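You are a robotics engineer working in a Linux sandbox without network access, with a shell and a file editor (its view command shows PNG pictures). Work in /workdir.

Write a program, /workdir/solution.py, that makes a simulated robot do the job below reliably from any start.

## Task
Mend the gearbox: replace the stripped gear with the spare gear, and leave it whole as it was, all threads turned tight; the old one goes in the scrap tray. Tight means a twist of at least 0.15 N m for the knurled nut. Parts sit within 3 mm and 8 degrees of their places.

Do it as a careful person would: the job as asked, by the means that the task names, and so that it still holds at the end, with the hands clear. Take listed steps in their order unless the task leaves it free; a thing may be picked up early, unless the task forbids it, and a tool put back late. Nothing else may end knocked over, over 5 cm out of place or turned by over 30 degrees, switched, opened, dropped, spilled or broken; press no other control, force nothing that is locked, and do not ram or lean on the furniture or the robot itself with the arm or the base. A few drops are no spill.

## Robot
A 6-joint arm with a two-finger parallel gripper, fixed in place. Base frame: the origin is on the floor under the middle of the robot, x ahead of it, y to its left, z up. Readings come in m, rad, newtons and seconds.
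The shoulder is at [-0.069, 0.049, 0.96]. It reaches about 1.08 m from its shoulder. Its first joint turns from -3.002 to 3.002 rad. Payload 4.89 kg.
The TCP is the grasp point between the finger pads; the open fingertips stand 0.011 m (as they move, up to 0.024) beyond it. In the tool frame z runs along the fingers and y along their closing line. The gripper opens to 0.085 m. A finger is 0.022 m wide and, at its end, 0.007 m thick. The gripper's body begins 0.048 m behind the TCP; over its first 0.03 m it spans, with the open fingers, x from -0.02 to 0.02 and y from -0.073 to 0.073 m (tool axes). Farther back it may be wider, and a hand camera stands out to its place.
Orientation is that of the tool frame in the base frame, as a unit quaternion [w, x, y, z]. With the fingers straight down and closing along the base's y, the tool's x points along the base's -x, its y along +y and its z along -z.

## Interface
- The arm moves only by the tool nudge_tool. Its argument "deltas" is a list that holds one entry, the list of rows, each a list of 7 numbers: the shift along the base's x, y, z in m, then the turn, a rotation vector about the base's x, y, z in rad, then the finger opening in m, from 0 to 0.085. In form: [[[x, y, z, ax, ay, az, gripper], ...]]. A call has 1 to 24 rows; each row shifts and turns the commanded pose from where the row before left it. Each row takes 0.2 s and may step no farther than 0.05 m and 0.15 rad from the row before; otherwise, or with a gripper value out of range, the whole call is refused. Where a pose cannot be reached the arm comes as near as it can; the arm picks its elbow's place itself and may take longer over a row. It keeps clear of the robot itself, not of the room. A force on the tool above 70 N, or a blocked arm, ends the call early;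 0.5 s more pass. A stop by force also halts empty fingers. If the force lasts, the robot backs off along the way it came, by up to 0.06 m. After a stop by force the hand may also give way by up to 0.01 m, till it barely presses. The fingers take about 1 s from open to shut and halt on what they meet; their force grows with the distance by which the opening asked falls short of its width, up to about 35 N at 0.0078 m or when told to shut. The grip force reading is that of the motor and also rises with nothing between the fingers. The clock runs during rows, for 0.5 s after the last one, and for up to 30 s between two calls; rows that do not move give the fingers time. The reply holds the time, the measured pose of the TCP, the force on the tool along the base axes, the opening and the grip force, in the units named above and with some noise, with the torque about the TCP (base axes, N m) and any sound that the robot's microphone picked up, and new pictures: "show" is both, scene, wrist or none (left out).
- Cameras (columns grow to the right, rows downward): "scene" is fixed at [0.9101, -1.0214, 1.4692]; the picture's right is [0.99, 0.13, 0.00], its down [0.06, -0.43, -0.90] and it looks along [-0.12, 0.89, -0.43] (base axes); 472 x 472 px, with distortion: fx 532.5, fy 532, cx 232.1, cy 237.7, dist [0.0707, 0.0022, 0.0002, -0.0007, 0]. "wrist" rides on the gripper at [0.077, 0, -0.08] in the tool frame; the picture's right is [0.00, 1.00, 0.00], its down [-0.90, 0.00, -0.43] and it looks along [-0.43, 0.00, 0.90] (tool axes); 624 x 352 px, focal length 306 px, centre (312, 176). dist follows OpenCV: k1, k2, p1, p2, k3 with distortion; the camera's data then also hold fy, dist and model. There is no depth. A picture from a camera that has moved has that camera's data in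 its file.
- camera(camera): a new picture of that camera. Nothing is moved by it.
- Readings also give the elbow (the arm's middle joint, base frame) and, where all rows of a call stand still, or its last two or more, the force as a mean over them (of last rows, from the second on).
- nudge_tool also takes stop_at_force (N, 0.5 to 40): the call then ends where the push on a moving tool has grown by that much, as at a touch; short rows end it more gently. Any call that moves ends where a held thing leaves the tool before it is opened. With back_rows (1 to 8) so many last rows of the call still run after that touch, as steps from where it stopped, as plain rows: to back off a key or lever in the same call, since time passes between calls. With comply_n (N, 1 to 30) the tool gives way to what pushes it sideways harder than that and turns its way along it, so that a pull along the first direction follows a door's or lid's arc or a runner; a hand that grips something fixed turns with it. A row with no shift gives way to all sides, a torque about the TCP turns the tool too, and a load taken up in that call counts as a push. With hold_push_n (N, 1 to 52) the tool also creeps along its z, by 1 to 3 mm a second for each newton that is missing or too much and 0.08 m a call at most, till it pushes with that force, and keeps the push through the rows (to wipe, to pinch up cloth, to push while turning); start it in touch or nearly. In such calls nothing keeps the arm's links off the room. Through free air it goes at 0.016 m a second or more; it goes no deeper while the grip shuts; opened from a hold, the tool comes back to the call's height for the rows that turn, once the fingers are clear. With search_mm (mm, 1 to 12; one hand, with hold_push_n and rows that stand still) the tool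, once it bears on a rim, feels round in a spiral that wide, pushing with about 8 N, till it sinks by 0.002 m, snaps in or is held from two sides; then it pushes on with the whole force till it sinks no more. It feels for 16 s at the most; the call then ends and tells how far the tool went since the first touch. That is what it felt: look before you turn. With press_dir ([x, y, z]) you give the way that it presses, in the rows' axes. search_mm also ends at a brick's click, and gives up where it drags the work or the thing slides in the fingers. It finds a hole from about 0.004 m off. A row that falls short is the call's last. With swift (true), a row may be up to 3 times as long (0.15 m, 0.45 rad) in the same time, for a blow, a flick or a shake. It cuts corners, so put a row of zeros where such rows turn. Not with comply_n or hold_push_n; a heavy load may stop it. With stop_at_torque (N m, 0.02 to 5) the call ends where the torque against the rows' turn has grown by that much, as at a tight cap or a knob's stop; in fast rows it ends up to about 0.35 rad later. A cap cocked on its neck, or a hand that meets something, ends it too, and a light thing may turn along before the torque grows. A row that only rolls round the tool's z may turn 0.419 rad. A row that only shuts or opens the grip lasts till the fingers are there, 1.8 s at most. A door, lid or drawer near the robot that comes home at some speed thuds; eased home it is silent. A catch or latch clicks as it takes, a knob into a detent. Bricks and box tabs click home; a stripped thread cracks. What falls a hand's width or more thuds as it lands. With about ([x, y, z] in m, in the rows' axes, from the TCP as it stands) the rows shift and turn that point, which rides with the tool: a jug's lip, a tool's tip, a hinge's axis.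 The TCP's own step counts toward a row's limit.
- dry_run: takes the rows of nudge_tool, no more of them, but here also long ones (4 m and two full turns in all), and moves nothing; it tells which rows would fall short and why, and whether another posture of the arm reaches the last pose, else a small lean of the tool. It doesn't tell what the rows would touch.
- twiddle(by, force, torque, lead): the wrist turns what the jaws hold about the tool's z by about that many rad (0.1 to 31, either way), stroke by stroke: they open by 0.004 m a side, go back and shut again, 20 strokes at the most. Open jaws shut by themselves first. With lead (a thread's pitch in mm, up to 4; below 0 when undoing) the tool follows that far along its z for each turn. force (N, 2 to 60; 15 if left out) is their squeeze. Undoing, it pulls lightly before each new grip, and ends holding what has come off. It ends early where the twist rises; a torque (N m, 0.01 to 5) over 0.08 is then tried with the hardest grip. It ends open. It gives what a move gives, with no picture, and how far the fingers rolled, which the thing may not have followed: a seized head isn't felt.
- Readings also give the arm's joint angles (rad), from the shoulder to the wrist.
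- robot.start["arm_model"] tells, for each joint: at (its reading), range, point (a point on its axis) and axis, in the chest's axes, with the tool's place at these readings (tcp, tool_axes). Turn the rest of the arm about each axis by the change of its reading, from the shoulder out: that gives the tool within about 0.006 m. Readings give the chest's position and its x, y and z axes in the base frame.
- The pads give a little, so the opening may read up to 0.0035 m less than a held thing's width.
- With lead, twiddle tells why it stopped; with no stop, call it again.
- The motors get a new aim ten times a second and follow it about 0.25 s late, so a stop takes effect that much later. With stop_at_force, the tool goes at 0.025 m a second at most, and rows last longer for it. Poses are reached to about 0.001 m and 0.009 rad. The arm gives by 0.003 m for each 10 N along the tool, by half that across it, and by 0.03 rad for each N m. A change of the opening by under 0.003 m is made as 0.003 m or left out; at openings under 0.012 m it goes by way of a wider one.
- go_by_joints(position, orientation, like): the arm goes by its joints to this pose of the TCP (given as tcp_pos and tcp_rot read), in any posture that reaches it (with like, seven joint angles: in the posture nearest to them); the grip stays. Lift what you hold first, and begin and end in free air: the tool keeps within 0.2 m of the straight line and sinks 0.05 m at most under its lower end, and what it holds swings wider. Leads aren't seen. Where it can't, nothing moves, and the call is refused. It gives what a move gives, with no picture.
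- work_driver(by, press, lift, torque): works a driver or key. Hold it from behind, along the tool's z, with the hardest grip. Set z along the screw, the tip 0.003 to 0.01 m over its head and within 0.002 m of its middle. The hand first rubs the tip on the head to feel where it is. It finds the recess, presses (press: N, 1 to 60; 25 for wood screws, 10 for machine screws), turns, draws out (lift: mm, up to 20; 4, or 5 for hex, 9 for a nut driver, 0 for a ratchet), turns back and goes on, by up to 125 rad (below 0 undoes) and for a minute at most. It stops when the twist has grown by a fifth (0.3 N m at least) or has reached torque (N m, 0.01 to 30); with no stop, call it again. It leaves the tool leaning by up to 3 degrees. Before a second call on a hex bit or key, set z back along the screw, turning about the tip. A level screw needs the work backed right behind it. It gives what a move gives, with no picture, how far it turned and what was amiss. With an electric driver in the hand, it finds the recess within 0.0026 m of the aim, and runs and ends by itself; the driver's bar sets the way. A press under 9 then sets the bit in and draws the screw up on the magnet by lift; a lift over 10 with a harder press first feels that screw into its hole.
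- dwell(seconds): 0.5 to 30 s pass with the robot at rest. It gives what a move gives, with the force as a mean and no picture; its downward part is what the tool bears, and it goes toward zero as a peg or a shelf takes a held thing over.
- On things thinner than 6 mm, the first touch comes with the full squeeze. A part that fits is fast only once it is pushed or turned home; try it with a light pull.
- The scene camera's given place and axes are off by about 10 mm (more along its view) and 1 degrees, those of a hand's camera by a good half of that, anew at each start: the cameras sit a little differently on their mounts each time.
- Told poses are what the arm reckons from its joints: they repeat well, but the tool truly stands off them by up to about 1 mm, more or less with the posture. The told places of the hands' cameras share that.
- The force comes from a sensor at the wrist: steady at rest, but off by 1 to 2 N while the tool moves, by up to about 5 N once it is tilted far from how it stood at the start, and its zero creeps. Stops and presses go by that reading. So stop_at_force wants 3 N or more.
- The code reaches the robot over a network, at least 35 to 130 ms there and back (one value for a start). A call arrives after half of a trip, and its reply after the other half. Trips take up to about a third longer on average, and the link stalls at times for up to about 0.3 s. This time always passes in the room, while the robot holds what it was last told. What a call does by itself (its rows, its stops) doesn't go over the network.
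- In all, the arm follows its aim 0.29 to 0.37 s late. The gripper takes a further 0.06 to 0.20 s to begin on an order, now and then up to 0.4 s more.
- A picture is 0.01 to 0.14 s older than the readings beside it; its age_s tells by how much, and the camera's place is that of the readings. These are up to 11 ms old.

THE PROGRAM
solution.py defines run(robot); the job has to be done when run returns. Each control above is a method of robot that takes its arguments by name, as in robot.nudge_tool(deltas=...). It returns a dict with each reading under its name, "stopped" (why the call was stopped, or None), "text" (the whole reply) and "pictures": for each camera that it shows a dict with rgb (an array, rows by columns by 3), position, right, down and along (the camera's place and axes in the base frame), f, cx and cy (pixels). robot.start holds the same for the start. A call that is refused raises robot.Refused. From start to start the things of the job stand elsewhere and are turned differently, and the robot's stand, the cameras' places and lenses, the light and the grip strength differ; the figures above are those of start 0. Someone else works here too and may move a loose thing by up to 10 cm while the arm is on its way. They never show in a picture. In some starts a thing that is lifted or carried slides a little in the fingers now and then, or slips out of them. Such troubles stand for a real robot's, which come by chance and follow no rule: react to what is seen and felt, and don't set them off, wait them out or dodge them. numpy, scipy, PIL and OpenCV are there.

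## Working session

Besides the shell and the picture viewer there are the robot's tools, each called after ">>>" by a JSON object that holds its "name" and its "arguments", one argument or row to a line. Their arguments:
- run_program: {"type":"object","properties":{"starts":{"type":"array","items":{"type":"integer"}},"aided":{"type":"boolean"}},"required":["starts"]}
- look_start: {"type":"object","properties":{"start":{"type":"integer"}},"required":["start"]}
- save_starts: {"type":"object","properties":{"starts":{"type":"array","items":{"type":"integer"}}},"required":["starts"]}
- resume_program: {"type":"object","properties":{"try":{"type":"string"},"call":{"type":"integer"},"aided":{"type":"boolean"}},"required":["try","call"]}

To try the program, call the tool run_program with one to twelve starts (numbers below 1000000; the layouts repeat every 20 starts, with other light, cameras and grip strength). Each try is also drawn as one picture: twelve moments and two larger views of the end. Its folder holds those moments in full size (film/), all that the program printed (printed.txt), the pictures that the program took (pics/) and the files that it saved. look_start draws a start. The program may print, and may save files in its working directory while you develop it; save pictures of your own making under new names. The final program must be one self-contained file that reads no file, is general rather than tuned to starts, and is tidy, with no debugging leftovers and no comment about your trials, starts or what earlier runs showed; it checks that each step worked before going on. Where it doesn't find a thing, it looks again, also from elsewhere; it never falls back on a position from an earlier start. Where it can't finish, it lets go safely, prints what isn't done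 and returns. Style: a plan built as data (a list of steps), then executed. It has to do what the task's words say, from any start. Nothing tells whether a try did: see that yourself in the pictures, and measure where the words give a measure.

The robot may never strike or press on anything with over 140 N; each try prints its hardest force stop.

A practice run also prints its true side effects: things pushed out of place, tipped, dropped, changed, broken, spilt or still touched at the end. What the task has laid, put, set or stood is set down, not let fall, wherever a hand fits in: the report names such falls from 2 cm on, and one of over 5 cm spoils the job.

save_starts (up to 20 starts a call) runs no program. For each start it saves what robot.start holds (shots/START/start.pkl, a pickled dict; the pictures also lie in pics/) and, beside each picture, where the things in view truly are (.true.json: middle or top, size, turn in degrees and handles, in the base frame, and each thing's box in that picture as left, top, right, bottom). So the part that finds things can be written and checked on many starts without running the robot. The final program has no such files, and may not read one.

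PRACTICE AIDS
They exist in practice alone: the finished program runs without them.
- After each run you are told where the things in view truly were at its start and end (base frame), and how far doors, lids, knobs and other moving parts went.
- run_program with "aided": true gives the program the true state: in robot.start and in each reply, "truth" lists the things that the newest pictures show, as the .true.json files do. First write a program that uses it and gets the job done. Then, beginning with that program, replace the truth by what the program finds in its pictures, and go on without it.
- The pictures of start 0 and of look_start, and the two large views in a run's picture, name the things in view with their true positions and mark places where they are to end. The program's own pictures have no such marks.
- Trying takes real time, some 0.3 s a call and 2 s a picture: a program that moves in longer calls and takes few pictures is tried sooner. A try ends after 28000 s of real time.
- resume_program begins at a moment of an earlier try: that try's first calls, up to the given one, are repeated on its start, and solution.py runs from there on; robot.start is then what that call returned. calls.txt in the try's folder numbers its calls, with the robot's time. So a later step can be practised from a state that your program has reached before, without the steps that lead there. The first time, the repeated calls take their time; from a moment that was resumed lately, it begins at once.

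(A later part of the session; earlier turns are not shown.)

View /workdir/tmp/s.png

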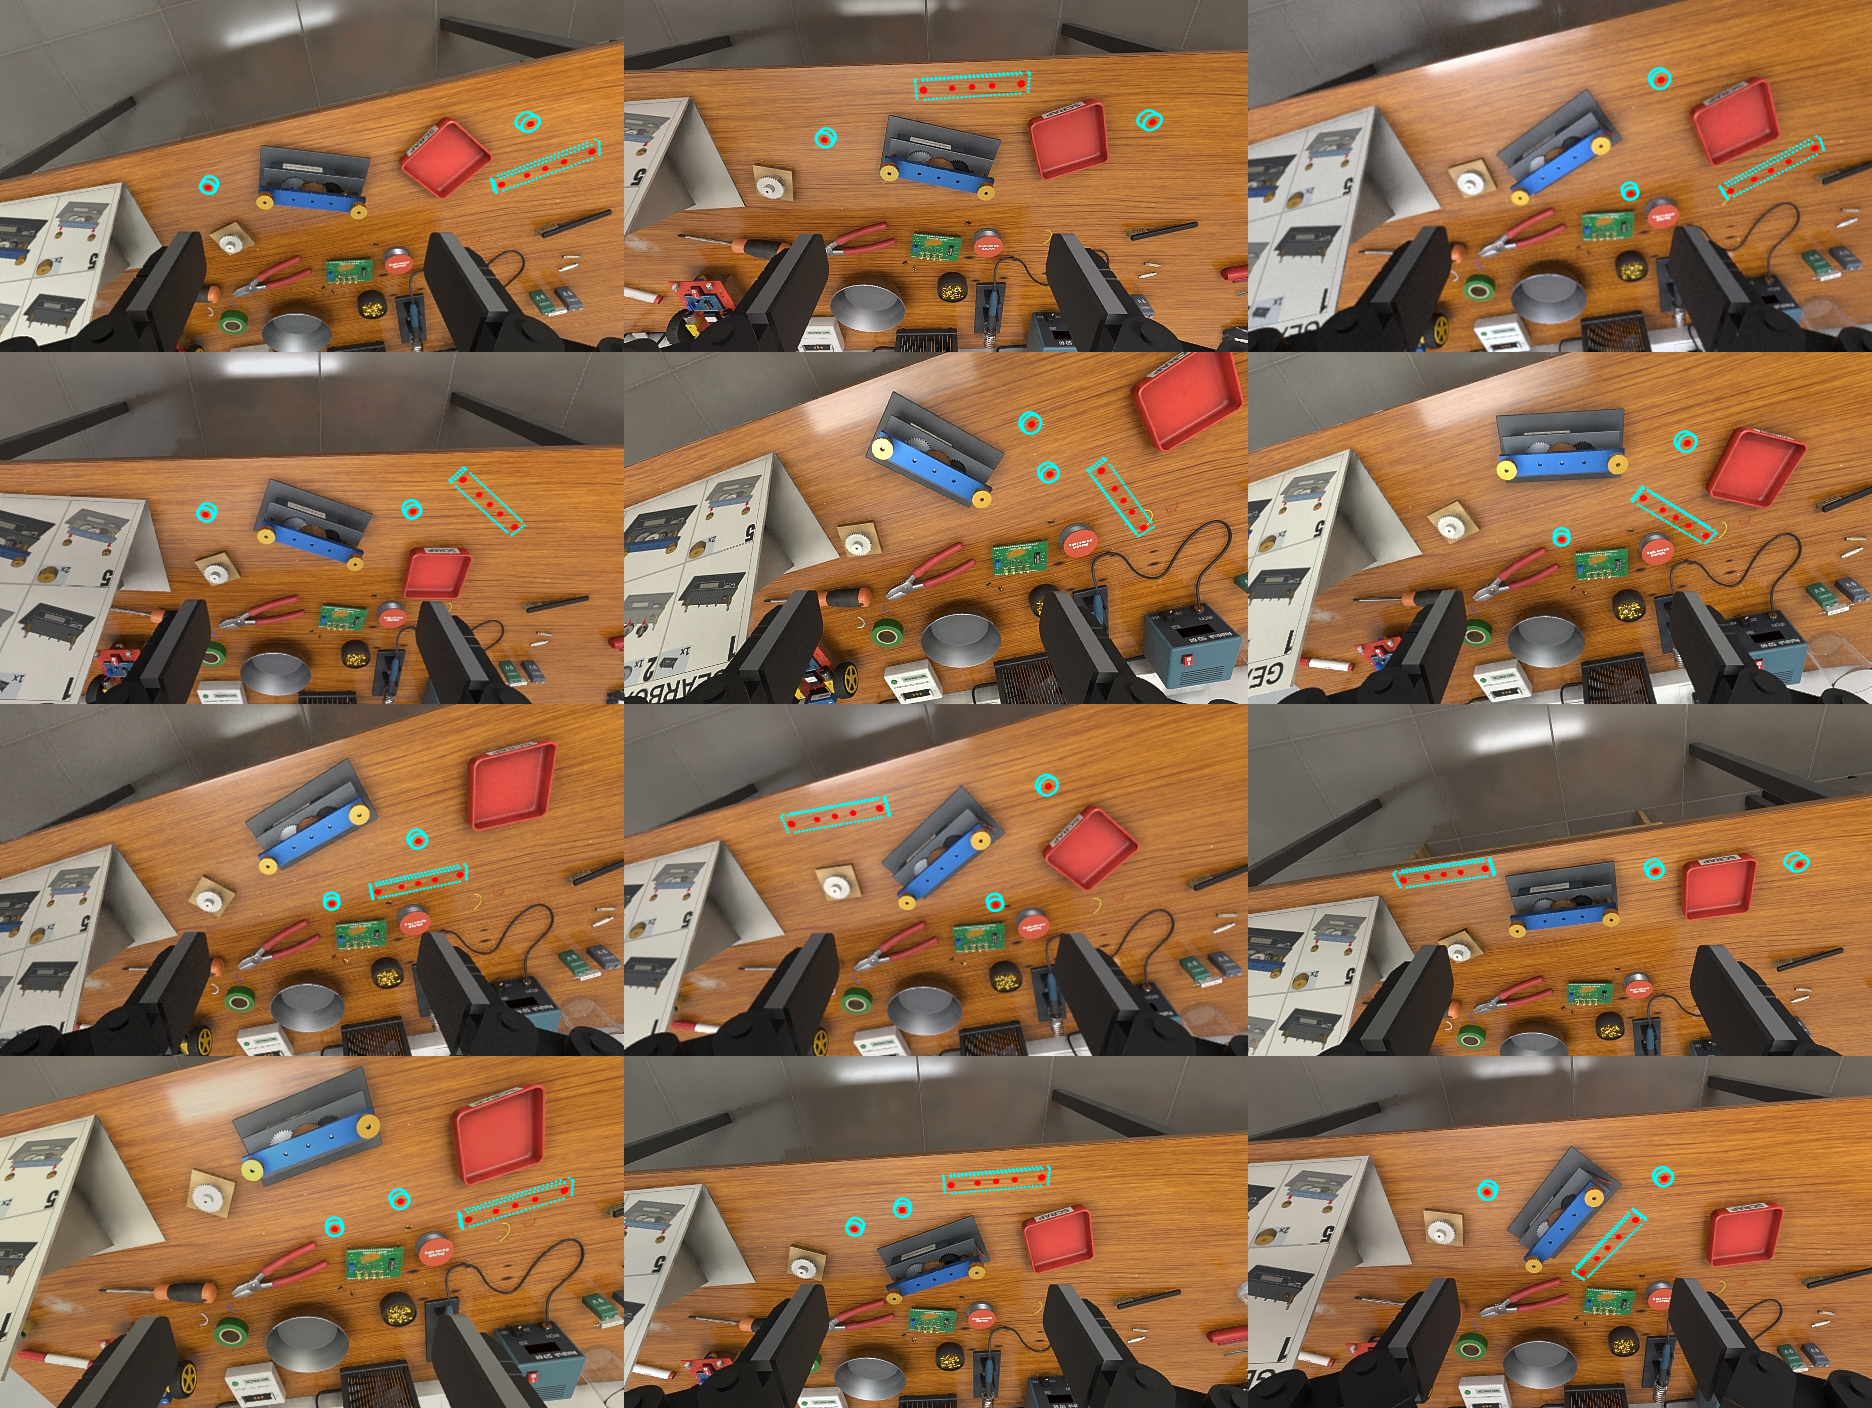

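>>> {"name": "run_program", "arguments": {
  "starts": [40,43,51,55],
  "aided": true
}}

```text
start 40: the program ran to its end; ended at 699 s after 440 calls; force stops 0; side effects: none; picture: runs/015_start40/film.png
truly, at the start (base frame, m): gearbox middle [0.732, 0.442, 0.789], turned -66.0 degrees; metal gear middle [0.743, 0.417, 0.798], turned -66.0 degrees; spare gear middle [0.918, 0.318, 0.771], turned -64.0 degrees; gearbox bridge middle [0.732, 0.442, 0.815], turned -66.0 degrees; knurled nut middle [0.705, 0.502, 0.826], turned -66.0 degrees; knurled nut middle [0.759, 0.382, 0.826], turned -66.0 degrees; stripped gear middle [0.732, 0.442, 0.799], turned -66.0 degrees; scrap top [0.642, 0.642, 0.754], turned -24.0 degrees
truly, at the end (base frame, m): gearbox middle [0.731, 0.442, 0.789], turned -66.0 degrees; black gear middle [0.72, 0.466, 0.798], turned -66.0 degrees; metal gear middle [0.742, 0.417, 0.798], turned -66.0 degrees; spare gear middle [0.731, 0.441, 0.799], turned 32.0 degrees; gearbox bridge middle [0.731, 0.442, 0.815], turned -66.0 degrees; knurled nut middle [0.704, 0.502, 0.826], turned 106.0 degrees; knurled nut middle [0.758, 0.381, 0.826], turned 141.0 degrees; stripped gear middle [0.642, 0.642, 0.765], turned -135.0 degrees; scrap top [0.642, 0.642, 0.754], turned -24.0 degrees; scrap tray middle [0.642, 0.642, 0.762], turned -24.0 degrees; solder reel middle [0.806, 0.629, 0.761], turned -45.0 degrees
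truly, parts that move: brass wool slides from 0 (shut) to 12 (open) mm: -0 at the start, -0 to -0 on the way, -0 at the end
Trying to unscrew the first nut: it slipped out of the fingers.
The gearbox is mended.
times [51, 192, 305, 334, 365, 407, 447, 565, 696, 699]

start 43: the program ran to its end; ended at 723 s after 417 calls; force stops 0; side effects: none; picture: runs/015_start43/film.png
truly, at the start (base frame, m): gearbox middle [0.634, 0.55, 0.789], turned -60.0 degrees; black gear middle [0.62, 0.573, 0.798], turned -60.0 degrees; metal gear middle [0.647, 0.526, 0.798], turned -60.0 degrees; spare gear middle [0.852, 0.389, 0.771], turned -58.0 degrees; gearbox bridge middle [0.634, 0.55, 0.815], turned -60.0 degrees; knurled nut middle [0.601, 0.607, 0.826], turned -60.0 degrees; knurled nut middle [0.666, 0.493, 0.826], turned -60.0 degrees; stripped gear middle [0.634, 0.55, 0.799], turned -60.0 degrees; scrap top [0.483, 0.669, 0.754], turned -26.0 degrees; scrap tray middle [0.483, 0.669, 0.762], turned -26.0 degrees
truly, at the end (base frame, m): gearbox middle [0.634, 0.55, 0.789], turned -60.0 degrees; black gear middle [0.621, 0.573, 0.798], turned -60.0 degrees; metal gear middle [0.647, 0.526, 0.798], turned -60.0 degrees; spare gear middle [0.634, 0.549, 0.799], turned 37.0 degrees; gearbox bridge middle [0.634, 0.549, 0.815], turned -61.0 degrees; knurled nut middle [0.602, 0.607, 0.826], turned 104.0 degrees; knurled nut middle [0.667, 0.492, 0.826], turned 151.0 degrees; stripped gear middle [0.483, 0.67, 0.765], turned -126.0 degrees; scrap top [0.483, 0.669, 0.754], turned -26.0 degrees; scrap tray middle [0.483, 0.669, 0.762], turned -26.0 degrees; solder reel middle [0.7, 0.735, 0.761], turned -45.0 degrees; lamp circuit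 board middle [0.774, 0.675, 0.761], turned -54.0 degrees
truly, parts that move: brass wool slides from 0 (shut) to 12 (open) mm: -0 at the start, -0 to -0 on the way, -0 at the end; rover switch turns from -10 (shut) to 10 (open) degrees: -10 at the start, -10 to -10 on the way, -10 at the end
The gearbox is mended.
times [48, 157, 272, 301, 333, 376, 476, 602, 720, 723]

start 51: the program ran to its end; ended at 301 s after 184 calls; force stops 0; side effects: gb cover is still touched; picture: runs/015_start51/film.png
truly, at the start (base frame, m): gearbox middle [0.756, 0.496, 0.789], turned -45.0 degrees; black gear middle [0.737, 0.515, 0.798], turned -45.0 degrees; metal gear middle [0.775, 0.476, 0.798], turned -45.0 degrees; spare gear middle [0.955, 0.412, 0.771], turned -28.0 degrees; gearbox bridge middle [0.756, 0.496, 0.815], turned -45.0 degrees; knurled nut middle [0.71, 0.543, 0.826], turned -45.0 degrees; knurled nut middle [0.803, 0.449, 0.826], turned -45.0 degrees; stripped gear middle [0.756, 0.496, 0.799], turned -45.0 degrees; scrap top [0.604, 0.679, 0.754], turned -44.0 degrees
truly, at the end (base frame, m): gearbox middle [0.756, 0.495, 0.789], turned -45.0 degrees; black gear middle [0.737, 0.515, 0.798], turned -45.0 degrees; metal gear middle [0.775, 0.476, 0.798], turned -45.0 degrees; spare gear middle [0.955, 0.412, 0.771], turned -28.0 degrees; gearbox bridge middle [0.756, 0.495, 0.836], turned -45.0 degrees; knurled nut middle [0.508, 0.744, 0.757], turned -176.0 degrees; stripped gear middle [0.756, 0.495, 0.799], turned -45.0 degrees; scrap top [0.604, 0.679, 0.754], turned -44.0 degrees; spares block middle [0.955, 0.412, 0.761], turned -28.0 degrees; scrap tray middle [0.604, 0.679, 0.762], turned -44.0 degrees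; lamp circuit board middle [0.916, 0.675, 0.761], turned -54.0 degrees; solder reel middle [0.841, 0.735, 0.761], turned -45.0 degrees; pliers middle [1.019, 0.548, 0.758], turned -28.0 degrees; brass wool middle [0.969, 0.771, 0.772], slid to -0.0 (shut 0.0, open 0.012); brass tip cleaner middle [0.969, 0.771, 0.765], turned -45.0 degrees; steel parts dish middle [1.11, 0.672, 0.772], turned -45.0 degrees
truly, parts that move: brass wool slides from 0 (shut) to 12 (open) mm: -0 at the start, -0 to -0 on the way, -0 at the end
Trying to lift off the bridge: there is no free place on the bench.
Trying to lift off the bridge: there is no free place on the bench.
Trying to lift off the bridge: there is no free place on the bench.
Trying to lift off the bridge: there is no free place on the bench.
Trying to let go: there is no free place on the bench.
Trying to let go: there is no free place on the bench.
Trying to let go: there is no free place on the bench.
Trying to let go: there is no free place on the bench.
Not done: lift off the bridge; put the stripped gear in the scrap tray; put the spare gear on the axle; put the bridge back; screw the first nut tight; screw the second nut tight; take the hand away.
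times [50, 166, 284, 297, 297]

start 55: the program ran to its end; ended at 1085 s after 463 calls; force stops 0; side effects: none; picture: runs/015_start55/film.png
truly, at the start (base frame, m): gearbox middle [0.726, 0.577, 0.789], turned -26.0 degrees; black gear middle [0.701, 0.589, 0.798], turned -26.0 degrees; metal gear middle [0.75, 0.565, 0.798], turned -26.0 degrees; spare gear middle [0.882, 0.424, 0.771], turned -68.0 degrees; gearbox bridge middle [0.726, 0.577, 0.815], turned -26.0 degrees; knurled nut middle [0.666, 0.607, 0.826], turned -26.0 degrees; knurled nut middle [0.785, 0.548, 0.826], turned -26.0 degrees; stripped gear middle [0.726, 0.577, 0.799], turned -26.0 degrees; scrap top [0.568, 0.705, 0.754], turned -29.0 degrees
truly, at the end (base frame, m): gearbox middle [0.726, 0.578, 0.789], turned -26.0 degrees; black gear middle [0.702, 0.59, 0.798], turned -26.0 degrees; spare gear middle [0.726, 0.578, 0.799], turned -143.0 degrees; gearbox bridge middle [0.729, 0.511, 0.789], turned 77.0 degrees; knurled nut middle [0.446, 0.735, 0.757], turned -164.0 degrees; knurled nut middle [0.766, 0.446, 0.757], turned -155.0 degrees; stripped gear middle [0.568, 0.703, 0.765], turned 51.0 degrees; scrap top [0.568, 0.705, 0.754], turned -29.0 degrees
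truly, parts that move: brass wool slides from 0 (shut) to 12 (open) mm: -0 at the start, -0 to -0 on the way, -0 at the end
Trying to put the spare gear on the axle: the spare gear is no longer where it was.
Trying to put the bridge back: the gearbox does not show clearly.
Trying to put the bridge back: the gearbox does not show clearly.
Trying to put the bridge back: it slipped out of the fingers.
Trying to put the bridge back: the bridge is nowhere to be seen.
Not done: put the bridge back; screw the first nut tight; screw the second nut tight; take the hand away.
times [49, 159, 275, 301, 331, 391, 1082, 1085]
```

```bash
cd /workdir && grep -n "SETBACK\|MOUNT" runs/015_*/dev.txt | cut -c1-200; echo; sed -n '/STEP unscrew the first/,/STEP unscrew the second/p' runs/015_start40/dev.txt | grep -v "stroke" | cut -c1-220
```

```text
runs/015_start40/dev.txt:51:[39.3] MOUNT [-2.8, -0.0, -9.0, 8.0, -6.1, 0.9] gearbox [731.8, 441.7, 749.9] -65.78442041690923
runs/015_start40/dev.txt:104:[150.2] SETBACK it slipped out of the fingers
runs/015_start43/dev.txt:52:[36.7] MOUNT [-4.0, -2.6, 5.2, -3.8, 5.8, -5.9] gearbox [635.1, 548.9, 750.1] -60.295279323798546
runs/015_start51/dev.txt:50:[38.4] MOUNT [2.3, -2.1, -0.6, -9.1, -5.4, -4.6] gearbox [756.0, 496.4, 750.0] -45.250190326210124
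runs/015_start51/dev.txt:194:[297.1] SETBACK there is no free place on the bench
runs/015_start51/dev.txt:195:[297.1] SETBACK there is no free place on the bench
runs/015_start51/dev.txt:196:[297.1] SETBACK there is no free place on the bench
runs/015_start51/dev.txt:197:[297.1] SETBACK there is no free place on the bench
runs/015_start51/dev.txt:199:[297.1] SETBACK there is no free place on the bench
runs/015_start51/dev.txt:200:[297.1] SETBACK there is no free place on the bench
runs/015_start51/dev.txt:201:[297.1] SETBACK there is no free place on the bench
runs/015_start51/dev.txt:202:[297.1] SETBACK there is no free place on the bench
runs/015_start55/dev.txt:52:[37.4] MOUNT [0.4, -5.5, 3.5, 1.0, 4.5, -2.2] gearbox [726.0, 578.0, 749.1] -26.35552296460895
runs/015_start55/dev.txt:241:[339.7] SETBACK the spare gear is no longer where it was
runs/015_start55/dev.txt:384:[614.9] SETBACK the gearbox does not show clearly
runs/015_start55/dev.txt:482:[882.6] SETBACK the gearbox does not show clearly
runs/015_start55/dev.txt:541:[1036.5] SETBACK it slipped out of the fingers
runs/015_start55/dev.txt:580:[1081.8] SETBACK the bridge is nowhere to be seen

[50.9] STEP unscrew the first nut
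[53.2]     travel<travel<look_from<sight_gearbox [759.2, 381.1, 872.8] q7 -0.093 w 0.0852 gf 0.0 F [-0.5, -0.3, 0.6] Tz -0.02 
[54.2]     picture<look<look_from<sight_gearbox [759.4, 381.2, 873.2] q7 -0.091 w 0.0852 gf 0.1 F [-0.3, -0.6, 0.6] Tz 0.0 
[54.2] LOOK 10 look_from<sight_gearbox<take_out<take 
[54.2]   locate blue 15 reach 0.012 0.54(0.82) -> ([731.7, 441.8, 749.9], -65.8, 'off', [-0.1, 0.1, 0.0], 'tilt', 0.0) 0.2s
[56.3]     feel<reach_round<take_out<take [759.0, 381.9, 874.1] q7 -0.096 w 0.0376 gf 0.1 F [0.5, 0.0, 1.0] Tz -0.01 
[58.3]     feel<reach_round<take_out<take [758.6, 381.4, 845.1] q7 -0.096 w 0.0376 gf 0.0 F [-0.5, -0.2, 0.7] Tz 0.02 
[131.7]     roll_by<unscrew<take_out<take [758.7, 381.5, 849.7] q7 2.299 w 0.034 gf 0.0 F [0.3, 0.5, 0.4] Tz 0.0 
[142.9]     twiddle<unscrew<take_out<take [758.5, 381.3, 854.7] q7 -2.592 w 0.0228 gf 37.5 F [0.6, -0.1, -0.4] Tz -0.01 it has come off its thread and is still held
[143.9]     open<shut<lift<take_out [758.5, 381.3, 854.6] q7 -2.592 w 0.0228 gf 37.5 F [0.8, -0.1, -0.3] Tz -0.01 
[144.9]     feel<lift<take_out<take [758.5, 381.2, 857.5] q7 -2.592 w 0.0228 gf 37.5 F [0.0, 0.1, -0.5] Tz 0.0 
[150.2]     travel<travel<set_down<put_aside [815.6, 294.2, 875.5] q7 -0.342 w 0.0 gf 17.9 F [-0.1, 0.2, -0.1] Tz 0.01 stopped in row 19: the held thing left the tool; the commanded pose is
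[150.2] SETBACK it slipped out of the fingers
[151.8]     open<recover [815.5, 294.2, 875.5] q7 -0.342 w 0.0348 gf 0.0 F [-0.1, 0.1, -0.2] Tz 0.01 
[152.9]     travel<travel<recover [815.5, 294.2, 875.5] q7 -0.342 w 0.0348 gf 0.0 F [-0.2, 0.5, -0.4] Tz 0.01 
[154.6]     travel<travel<look_from<sight_thing [736.7, 426.0, 873.6] q7 -0.073 w 0.06 gf 0.2 F [0.2, -0.4, -0.1] Tz 0.01 
[155.6]     picture<look<look_from<sight_thing [736.8, 426.0, 873.6] q7 -0.073 w 0.06 gf 0.1 F [0.4, -0.4, 0.1] Tz 0.0 
[155.6] LOOK 11 look_from<sight_thing<pick_up<take 
[155.6]       TRUE black gear (0.721, 0.466, 0.798) -66.0 0 
[155.6]       TRUE knurled nut (0.815, 0.293, 0.757) 167.0 0 
[155.6]   locate brass 1 reach 0.020 0.00(0.22) -> None 0.0s
[157.2]     travel<travel<look_from<search [688.2, 416.4, 969.4] q7 -0.133 w 0.0848 gf 0.1 F [-0.2, 0.1, 0.2] Tz -0.01 
[158.2]     picture<look<look_from<search [688.5, 416.3, 969.2] q7 -0.133 w 0.0848 gf 0.1 F [0.0, 0.1, 0.2] Tz -0.02 
[158.2] LOOK 12 look_from<search<sight_thing<pick_up 
[158.2]   locate brass 1 reach 0.307 0.49(0.86) 0.03(0.49) 0.37(0.69) -> ([813.0, 293.4, 751.8], -65.8, 'off', [68.8, -149.9, 1.9], 'tilt', 0.0) 0.7s
[160.9]     travel<travel<look_from<sight_thing [796.0, 340.2, 873.7] q7 -0.079 w 0.0848 gf 0.1 F [0.3, 0.2, -0.1] Tz 0.01 
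[161.9]     picture<look<look_from<sight_thing [796.1, 340.2, 873.7] q7 -0.079 w 0.0848 gf 0.1 F [0.1, 0.4, 0.6] Tz 0.0 
[161.9] LOOK 13 look_from<sight_thing<pick_up<take 
[161.9]   locate brass 1 reach 0.020 0.50(0.84) 0.01(0.29) 0.02(0.37) -> ([814.3, 293.1, 751.7], -65.8, 'off', [1.2, -0.3, 1.8], 'tilt', 0.0) 0.1s
[163.3]     travel<travel<pick_up<take [814.0, 293.6, 874.1] q7 -0.145 w 0.0848 gf 0.0 F [0.0, 0.3, 1.1] Tz 0.0 
[166.8]     feel<pick_up<take<remove [814.3, 292.6, 811.7] q7 -0.143 w 0.0848 gf 0.0 F [0.0, 0.4, 1.4] Tz 0.01 
[167.8]     picture<look<pick_up<take [814.3, 292.6, 811.6] q7 -0.143 w 0.0848 gf 0.0 F [0.0, 0.3, 1.3] Tz 0.01 
[167.8] LOOK 14 pick_up<take<remove 
[167.8]       TRUE gearbox leaflet (1.117, 0.064, 0.883) -47.0 0 
[167.8]   locate brass 1 reach 0.012 0.49(0.87) -> ([815.1, 292.9, 750.2], -65.8, 'off', [0.8, -0.2, -1.5], 'tilt', 0.0) 0.0s
[167.8]   triangulate [815.0, 292.9, 750.2] 0.85
[169.8]     feel<reach_round<pick_up<take [815.1, 292.9, 805.7] q7 -0.138 w 0.0372 gf 0.0 F [-0.1, 0.1, 0.6] Tz 0.01 
[171.9]     feel<reach_round<pick_up<take [815.1, 293.0, 775.7] q7 -0.138 w 0.0372 gf 0.0 F [0.6, 0.2, 0.3] Tz 0.02 
[173.4]     open<shut<lift<pick_up [815.0, 293.0, 775.6] q7 -0.14 w 0.0236 gf 37.4 F [0.5, 0.1, 0.7] Tz 0.0 
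[174.6]     feel<lift<pick_up<take [815.3, 293.1, 781.3] q7 -0.14 w 0.0236 gf 37.8 F [0.3, 0.6, -0.7] Tz -0.01 
[180.0]     travel<travel<set_down<put_aside [599.5, 505.8, 874.5] q7 0.023 w 0.0236 gf 37.7 F [0.4, -0.3, 0.1] Tz 0.01 
[184.4]     feel<set_down<put_aside<remove [599.6, 505.4, 787.9] q7 0.019 w 0.0236 gf 37.8 F [-0.1, -0.1, 1.2] Tz 0.01 
[187.9]     feel<set_down<put_aside<remove [599.5, 505.5, 775.6] q7 0.019 w 0.0236 gf 37.6 F [0.1, 1.4, 1.1] Tz 0.02 stopped in row 15: the force on the tool changed by as much as was ask
[189.5]     open<let_go<set_down<put_aside [599.5, 505.5, 775.6] q7 0.019 w 0.0372 gf 0.0 F [-0.1, 1.1, 0.7] Tz 0.01 
[191.4]     travel<travel<let_go<set_down [599.6, 505.1, 873.4] q7 0.019 w 0.0372 gf 0.0 F [0.2, -0.1, -0.1] Tz -0.01 
[192.4]     picture<look<remove [599.5, 505.1, 873.2] q7 0.019 w 0.0372 gf 0.0 F [0.1, 0.1, 0.0] Tz -0.01 
[192.4] LOOK 15 remove 
[192.4]       TRUE knurled nut (0.6, 0.506, 0.757) 179.0 0 
[192.4]       TRUE board brush (0.574, 0.836, 0.755) -37.0 7 
[192.4]       TRUE soldering iron cord (0.77, 0.798, 0.757) None None 
[192.4]   locate brass 1 reach 0.010 0.43(0.80) -> ([599.6, 505.6, 749.9], -53.95, 'off', [-0.2, -0.1, 0.0], 'tilt', 0.0) 0.0s
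[192.4] STEP unscrew the second nut
```

View /workdir/runs/015_start40/film.png

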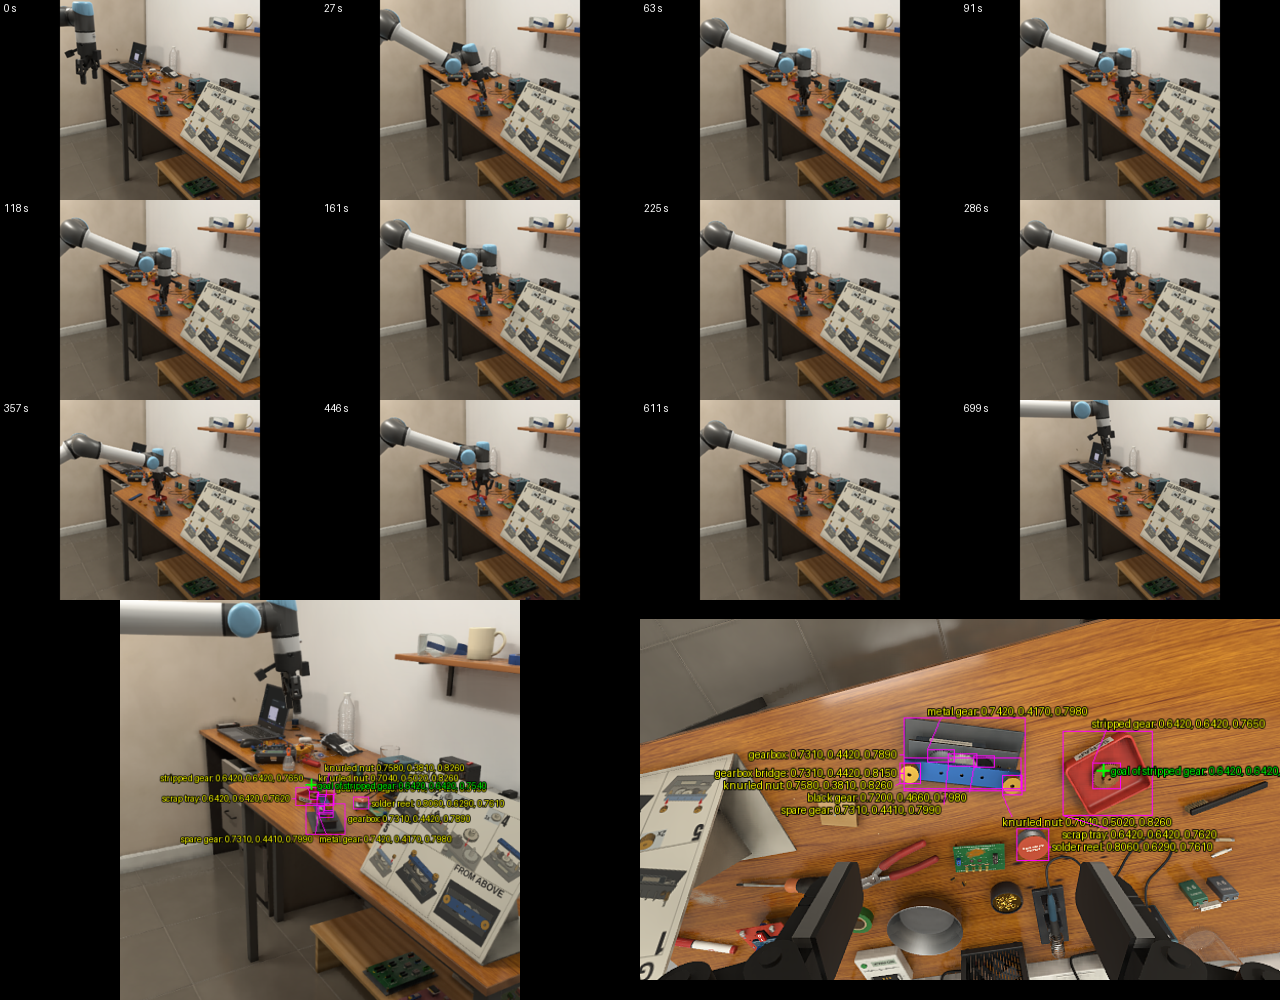

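```bash
cd /workdir && sed -n '/STEP put the spare/,$p' runs/015_start55/dev.txt | grep -v "picture<look" | cut -c1-200 | awk 'NR<=112' 
```

```text
[330.6] STEP put the spare gear on the axle
[333.7]     travel<travel<look_from<sight_thing [849.6, 465.4, 872.3] q7 -0.068 w 0.0601 gf 0.0 F [0.3, 0.6, -1.0] Tz 0.01 
[334.7] LOOK 19 look_from<sight_thing<pick_up<take 
[334.7]       TRUE steel parts dish (1.039, 0.672, 0.772) -45.0 0 
[334.7]   locate white 3 reach 0.020 0.22(0.65) 0.02(0.25) 0.00(0.22) 0.22(0.64) 0.02(0.27) -0.00(0.20) -> ([881.3, 424.6, 761.0], -0.0, 'off', [1.9, -0.1, 11.9], 'tilt', 0.0) 0.1s
[336.2]     travel<travel<pick_up<take [881.1, 424.9, 873.3] q7 -0.115 w 0.0601 gf 0.1 F [1.0, 0.6, -0.2] Tz 0.0 
[338.8]     feel<pick_up<take<fit_part [881.4, 424.4, 834.0] q7 -0.117 w 0.0601 gf 0.0 F [-0.4, 0.1, 0.3] Tz 0.0 
[339.7] LOOK 20 pick_up<take<fit_part 
[339.7]       TRUE insulating tape (1.117, 0.552, 0.759) -45.0 0 
[339.7]   locate white 3 reach 0.012 0.12(0.57) -> None 0.0s
[339.7] SETBACK the spare gear is no longer where it was
[340.7]     open<recover [881.3, 424.5, 833.6] q7 -0.117 w 0.0601 gf 0.0 F [-0.2, 0.3, 0.1] Tz -0.02 
[342.2]     travel<travel<recover [881.2, 424.6, 872.9] q7 -0.117 w 0.0601 gf 0.1 F [0.9, 0.3, -0.7] Tz -0.02 
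[343.7]     travel<travel<look_from<sight_thing [851.8, 465.5, 872.3] q7 -0.065 w 0.0601 gf 0.0 F [0.6, 0.6, -0.5] Tz 0.0 
[344.6] LOOK 21 look_from<sight_thing<pick_up<take 
[344.6]       TRUE blue wire offcut (1.068, 0.526, 0.751) None None 
[344.6]   locate white 3 reach 0.020 0.24(0.71) 0.01(0.30) 0.00(0.24) 0.24(0.70) 0.03(0.35) 0.00(0.19) -> ([883.3, 424.4, 758.6], -0.0, 'off', [2.0, -0.2, 9.5], 'tilt', 0.0) 0.1s
[346.6]     travel<travel<pick_up<take [876.3, 421.0, 873.2] q7 -0.12 w 0.0601 gf 0.1 F [0.4, 1.0, 0.2] Tz -0.01 
[349.1]     feel<pick_up<take<fit_part [882.2, 424.0, 830.9] q7 -0.12 w 0.0601 gf 0.1 F [0.4, 0.1, -0.6] Tz 0.01 
[350.1] LOOK 22 pick_up<take<fit_part 
[350.1]   locate white 3 reach 0.012 0.13(0.62) -> ([883.2, 424.4, 758.8], -0.0, 'off', [-0.1, 0.0, 0.2], 'tilt', 0.0) 0.0s
[350.1]   triangulate [883.1, 424.4, 758.9] 0.66
[351.9]     feel<reach_round<pick_up<take [882.4, 424.2, 827.2] q7 -0.119 w 0.03 gf 0.1 F [0.4, 0.0, -0.6] Tz 0.0 
[354.1]     feel<reach_round<pick_up<take [883.0, 424.9, 796.7] q7 -0.119 w 0.03 gf 0.0 F [0.8, 0.7, 0.4] Tz 0.01 
[355.0]     settle<reach_round<pick_up<take [882.9, 423.5, 797.0] q7 -0.12 w 0.03 gf 0.1 F [0.5, 0.7, 0.3] Tz -0.01 
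[356.0]     settle<reach_round<pick_up<take [882.8, 424.4, 797.1] q7 -0.119 w 0.03 gf 0.1 F [1.1, 0.7, -0.5] Tz 0.0 
[357.3]     open<shut<lift<pick_up [882.8, 424.3, 797.4] q7 -0.119 w 0.0158 gf 28.4 F [0.9, 0.7, -0.2] Tz -0.01 
[359.9]     feel<lift<pick_up<take [882.9, 424.6, 823.7] q7 -0.119 w 0.0158 gf 28.1 F [0.3, 0.9, -0.5] Tz -0.03 
[363.9]     travel<travel<look_from<sight_gearbox [737.6, 609.5, 887.4] q7 1.049 w 0.0158 gf 28.4 F [0.5, 0.5, -0.4] Tz -0.01 
[364.9]   locate white 3 reach 0.006 0.09(0.63) -> None 0.0s
[364.9] LOOK 23 look_from<sight_gearbox<slide_on<fit_part grip [-2.1, -0.0, -38.5] -> [-2.1, -0.0, -38.5] yaw -0.447 tilt 0.064
[364.9]       TRUE spare gear (0.737, 0.61, 0.861) -119.0 0 in hand [-2.7, 0.2, -26.2]
[364.9]   locate grey 9 reach 0.012 0.39(0.64) -> ([727.1, 578.6, 749.1], -26.28, 'off', [0.0, 0.0, 0.0], 'tilt', 0.0) 0.1s
[366.2]     travel<travel<look_from<sight_gearbox [726.5, 578.9, 888.1] q7 1.035 w 0.0155 gf 28.6 F [0.7, 0.5, -0.8] Tz -0.02 
[367.2]   locate white 3 reach 0.006 0.10(0.63) -> None 0.0s
[367.2] LOOK 24 look_from<sight_gearbox<slide_on<fit_part grip [-2.1, -0.0, -38.5] -> [-2.1, -0.0, -38.5] yaw -0.447 tilt 0.064
[367.2]       TRUE spare gear (0.726, 0.58, 0.861) -130.0 0 in hand [-2.5, 0.7, -26.6]
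[367.2]   locate grey 9 reach 0.012 0.34(0.60) -> ([726.8, 578.3, 749.1], -26.25, 'off', [-0.2, -0.3, 0.0], 'tilt', 0.0) 0.1s
[369.3]     feel<slide_on<fit_part [727.0, 578.4, 860.4] q7 1.037 w 0.0155 gf 28.7 F [0.8, 0.7, 0.0] Tz 0.0 
[370.5]     settle<slide_on<fit_part [726.6, 578.3, 855.2] q7 1.035 w 0.0155 gf 29.1 F [0.3, 0.4, -0.4] Tz 0.01 
[372.6]     feel<slide_on<fit_part [727.2, 577.8, 850.0] q7 1.033 w 0.0155 gf 29.1 F [1.8, -0.8, -0.4] Tz -0.01 stopped in row 8: the force on the tool changed by as much as was aske
[373.5]     feel<slide_on<fit_part [726.8, 578.1, 851.6] q7 1.035 w 0.0155 gf 28.5 F [1.6, -0.9, 0.2] Tz -0.01 
[374.5]     roll_by<slide_on<fit_part [726.7, 578.0, 851.6] q7 1.112 w 0.0155 gf 28.4 F [0.6, 0.0, 0.0] Tz -0.02 
[375.9]     feel<slide_on<fit_part [726.9, 577.5, 849.7] q7 1.112 w 0.0155 gf 29.0 F [0.2, -0.8, -0.5] Tz 0.0 stopped in row 4: the force on the tool changed by as much as was aske
[376.9]     feel<slide_on<fit_part [726.9, 578.1, 851.4] q7 1.112 w 0.0155 gf 29.0 F [0.1, -2.2, 0.2] Tz 0.0 
[377.8]     roll_by<slide_on<fit_part [726.8, 578.2, 851.4] q7 0.956 w 0.0155 gf 28.7 F [-0.4, 0.1, -0.6] Tz 0.0 
[380.7]     feel<slide_on<fit_part [726.9, 577.7, 840.7] q7 0.956 w 0.0155 gf 28.7 F [1.0, 0.2, -0.5] Tz 0.0 stopped in row 11: the force on the tool changed by as much as was ask
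[381.6]     feel<slide_on<fit_part [726.9, 577.7, 841.6] q7 0.958 w 0.0155 gf 28.1 F [2.3, -1.4, -1.2] Tz 0.01 
[382.6]     roll_by<slide_on<fit_part [726.9, 577.5, 842.2] q7 1.187 w 0.0155 gf 28.8 F [-0.2, -4.7, -0.7] Tz 0.01 
[386.9]     feel<slide_on<fit_part [727.0, 577.6, 825.4] q7 1.189 w 0.0155 gf 28.9 F [0.3, 0.1, 0.3] Tz 0.0 stopped in row 17: the force on the tool changed by as much as was ask
[388.0]     open<let_go<fit_part [726.9, 578.8, 825.3] q7 1.19 w 0.0297 gf 0.0 F [0.3, 0.7, -0.2] Tz 0.0 
[389.7]     travel<travel<let_go<fit_part [726.4, 578.4, 872.2] q7 1.19 w 0.0297 gf 0.1 F [0.3, 1.0, 0.2] Tz -0.03 
[390.7] LOOK 25 fit_part 
[390.7]       TRUE spare gear (0.726, 0.578, 0.799) -140.0 0 
[390.7]   locate white 3 reach 0.004 0.17(0.60) -> ([727.0, 578.9, 787.1], -26.27, 'off', [-0.0, 0.5, 0.0], 'tilt', 0.0) 0.0s
[390.7] STEP put the bridge back
[392.1]     travel<travel<look_from<sight_thing [656.3, 554.9, 872.7] q7 1.051 w 0.0604 gf 0.2 F [0.6, 0.9, -0.9] Tz -0.01 
[393.0] LOOK 26 look_from<sight_thing<pick_up<take 
[393.0]   locate blue 1 reach 0.020 0.65(0.86) 0.32(0.64) 0.09(0.37) -> ([634.2, 510.9, 749.9], -26.27, 'off', [0.1, 0.9, 0.8], 'tilt', 0.0) 0.4s
[394.7]     travel<travel<pick_up<take [634.0, 511.1, 872.1] q7 1.004 w 0.0604 gf 0.1 F [0.4, 0.8, 0.1] Tz 0.01 
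[398.1]     feel<pick_up<take<fit_part [634.4, 510.8, 810.2] q7 1.012 w 0.0604 gf 0.2 F [0.1, 0.9, 0.1] Tz 0.01 
[399.0] LOOK 27 pick_up<take<fit_part 
[399.0]   locate blue 1 reach 0.012 0.68(0.89) -> ([634.3, 510.6, 749.5], -26.26, 'off', [0.1, -0.3, -0.4], 'tilt', 0.0) 0.1s
[399.0]   triangulate [634.2, 510.7, 749.5] 0.87
[400.4]     feel<reach_round<pick_up<take [634.2, 510.7, 804.0] q7 1.012 w 0.0403 gf 0.1 F [0.0, 1.1, 0.3] Tz 0.02 
[402.4]     feel<reach_round<pick_up<take [634.5, 510.8, 774.4] q7 1.016 w 0.0403 gf 0.1 F [0.3, 1.1, 0.0] Tz 0.01 
[403.9]     open<shut<lift<pick_up [634.5, 510.8, 774.3] q7 1.007 w 0.0261 gf 28.4 F [0.2, 0.5, 0.7] Tz 0.01 
[405.1]     feel<lift<pick_up<take [634.3, 510.5, 779.4] q7 1.007 w 0.0261 gf 28.5 F [0.6, 0.2, -1.4] Tz -0.01 
[408.7]     travel<travel<look_from<sight_gearbox [732.2, 605.0, 873.9] q7 1.038 w 0.0261 gf 28.2 F [0.5, 0.1, -1.1] Tz 0.01 
[409.7]   locate blue 1 reach 0.006 0.58(0.86) -> ([732.3, 605.8, 848.9], -25.86, 'off', [0.4, 1.0, 0.0], 'tilt', 0.0) 0.1s
[409.7] LOOK 28 look_from<sight_gearbox<slide_on<fit_part grip [-0.3, 0.0, -24.8] -> [-0.4, 1.1, -24.8] yaw 0.000 tilt 0.010
[409.7]       TRUE gearbox bridge (0.732, 0.605, 0.853) -26.0 0 in hand [-0.3, 0.2, -20.7]
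[409.7]   locate grey 12 reach 0.012 0.20(0.65) -> ([727.0, 578.8, 749.1], -26.25, 'off', [-0.0, 0.4, 0.0], 'tilt', 0.0) 0.1s
[411.1]     travel<travel<look_from<sight_gearbox [726.8, 577.5, 873.5] q7 1.025 w 0.0261 gf 28.6 F [0.7, 1.1, -1.2] Tz 0.0 
[412.1]   locate blue 1 reach 0.006 0.58(0.87) -> ([727.0, 578.3, 849.1], -26.53, 'off', [0.3, -0.2, -0.0], 'tilt', 0.0) 0.1s
[412.1] LOOK 29 look_from<sight_gearbox<slide_on<fit_part grip [-0.4, 1.1, -24.8] -> [-0.0, 1.0, -24.8] yaw -0.003 tilt 0.010
[412.1]       TRUE gearbox bridge (0.726, 0.578, 0.854) -27.0 0 in hand [-0.8, 0.2, -19.9]
[412.1]   locate grey 12 reach 0.012 0.00(0.58) -> None 0.1s
[414.9]     travel<travel<look_from<search [688.0, 547.9, 969.2] q7 -0.11 w 0.0261 gf 29.0 F [0.3, 0.8, -1.8] Tz 0.0 
[415.8]   locate blue 1 reach 0.006 0.70(0.96) -> ([688.6, 548.4, 944.6], 38.04, 'off', [0.8, -0.4, 0.0], 'tilt', 0.02) 0.1s
[415.8] LOOK 30 look_from<search<sight_gearbox<slide_on grip [-0.0, 1.0, -24.8] -> [0.4, 0.2, -24.8] yaw -0.000 tilt 0.010
[415.8]       TRUE gearbox bridge (0.688, 0.548, 0.949) 38.0 1 in hand [-0.3, 0.3, -20.4]
[415.8]   locate grey 12 reach 0.294 0.00(0.25) 0.01(0.17) 0.02(0.22) -> None 5.9s
[424.4]     travel<travel<look_from<search [595.9, 470.8, 1109.1] q7 -0.145 w 0.0261 gf 28.7 F [0.4, 0.8, -1.4] Tz -0.03 
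[425.4]   locate blue 1 reach 0.006 0.54(0.80) -> ([598.4, 472.8, 1084.4], 38.56, 'off', [0.3, 0.0, 0.0], 'tilt', 0.09) 0.1s
[425.4] LOOK 31 look_from<search<sight_gearbox<slide_on grip [0.4, 0.2, -24.8] -> [0.6, 0.0, -24.8] yaw -0.001 tilt 0.010
[425.4]       TRUE gearbox bridge (0.597, 0.472, 1.089) 38.0 5 in hand [-0.5, 0.2, -20.0]
[425.4]   locate grey 12 reach 0.426 0.06(0.55) 0.07(0.34) 0.05(0.32) -> None 26.9s
[455.6]     travel<travel<look_from<search [378.0, 612.7, 1108.7] q7 -0.126 w 0.0261 gf 28.9 F [0.7, 0.4, -1.3] Tz -0.01 
[456.5]   locate blue 1 reach 0.006 0.57(0.80) -> ([379.6, 615.5, 1084.5], 58.33, 'off', [0.3, -0.2, -0.0], 'tilt', 0.09) 0.1s
[456.5] LOOK 32 look_from<search<sight_gearbox<slide_on grip [0.6, 0.0, -24.8] -> [0.6, -0.3, -24.8] yaw 0.000 tilt 0.010
[456.5]       TRUE gearbox bridge (0.379, 0.614, 1.089) 58.0 5 in hand [-0.5, -0.6, -20.1]
[456.5]   locate grey 12 reach 0.426 0.43(0.76) 0.04(0.30) 0.04(0.24) -> ([727.9, 579.4, 749.1], -26.18, 'off', [262.3, -180.5, -0.0], 'tilt', 0.0) 58.8s
[491.4]     travel<travel<look_from<sight_gearbox [727.4, 579.4, 873.5] q7 1.019 w 0.0261 gf 28.9 F [0.5, 0.8, -1.0] Tz 0.0 
[492.3]   locate blue 1 reach 0.006 0.62(0.93) -> ([727.6, 580.2, 848.5], -26.13, 'off', [-0.3, 1.6, 0.0], 'tilt', 0.0) 0.1s
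[492.3] LOOK 33 look_from<sight_gearbox<slide_on<fit_part grip [0.6, -0.3, -24.8] -> [-0.3, 1.0, -24.8] yaw -0.002 tilt 0.010
[492.3]       TRUE gearbox bridge (0.727, 0.58, 0.853) -26.0 0 in hand [-0.8, 0.5, -20.3]
[492.3]   locate grey 12 reach 0.012 0.00(0.49) 0.00(0.58) 0.07(0.36) -> None 0.1s
[495.1]     travel<travel<look_from<search [688.8, 548.5, 969.9] q7 -0.112 w 0.0261 gf 29.3 F [0.8, 0.8, -1.2] Tz -0.01 
[496.1]   locate blue 1 reach 0.006 0.67(0.94) -> ([689.3, 549.1, 945.0], 38.16, 'off', [1.3, -0.2, -0.0], 'tilt', 0.01) 0.1s
[496.1] LOOK 34 look_from<search<sight_gearbox<slide_on grip [-0.3, 1.0, -24.8] -> [0.6, 0.0, -24.8] yaw -0.000 tilt 0.010
[496.1]       TRUE gearbox bridge (0.689, 0.549, 0.95) 38.0 1 in hand [0.2, 0.2, -19.8]
[496.1]   locate grey 12 reach 0.295 0.00(0.26) 0.02(0.21) 0.01(0.15) -> None 5.3s
[504.1]     travel<travel<look_from<search [596.6, 471.3, 1108.8] q7 -0.143 w 0.0261 gf 28.6 F [0.4, 1.3, -1.4] Tz -0.03 
[505.1]   locate blue 1 reach 0.006 0.55(0.80) -> ([598.9, 473.3, 1084.2], 38.55, 'off', [-0.1, -0.0, -0.0], 'tilt', 0.1) 0.1s
[505.1] LOOK 35 look_from<search<sight_gearbox<slide_on grip [0.6, 0.0, -24.8] -> [0.5, 0.0, -24.8] yaw 0.001 tilt 0.010
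[505.1]       TRUE gearbox bridge (0.598, 0.472, 1.089) 38.0 6 in hand [-0.5, -0.5, -19.9]
[505.1]   locate grey 12 reach 0.425 0.04(0.40) 0.07(0.36) 0.03(0.20) -> None 26.2s
[534.6]     travel<travel<look_from<search [377.7, 612.6, 1109.6] q7 -0.129 w 0.0261 gf 28.9 F [0.6, 0.5, -1.0] Tz 0.0 
[535.5]   locate blue 1 reach 0.006 0.58(0.81) -> ([379.3, 615.5, 1084.6], 58.66, 'off', [0.2, -0.1, 0.0], 'tilt', 0.1) 0.1s
[535.5] LOOK 36 look_from<search<sight_gearbox<slide_on grip [0.5, 0.0, -24.8] -> [0.6, -0.2, -24.8] yaw -0.000 tilt 0.010
[535.5]       TRUE gearbox bridge (0.378, 0.614, 1.089) 59.0 6 in hand [-0.9, 0.1, -20.2]
```

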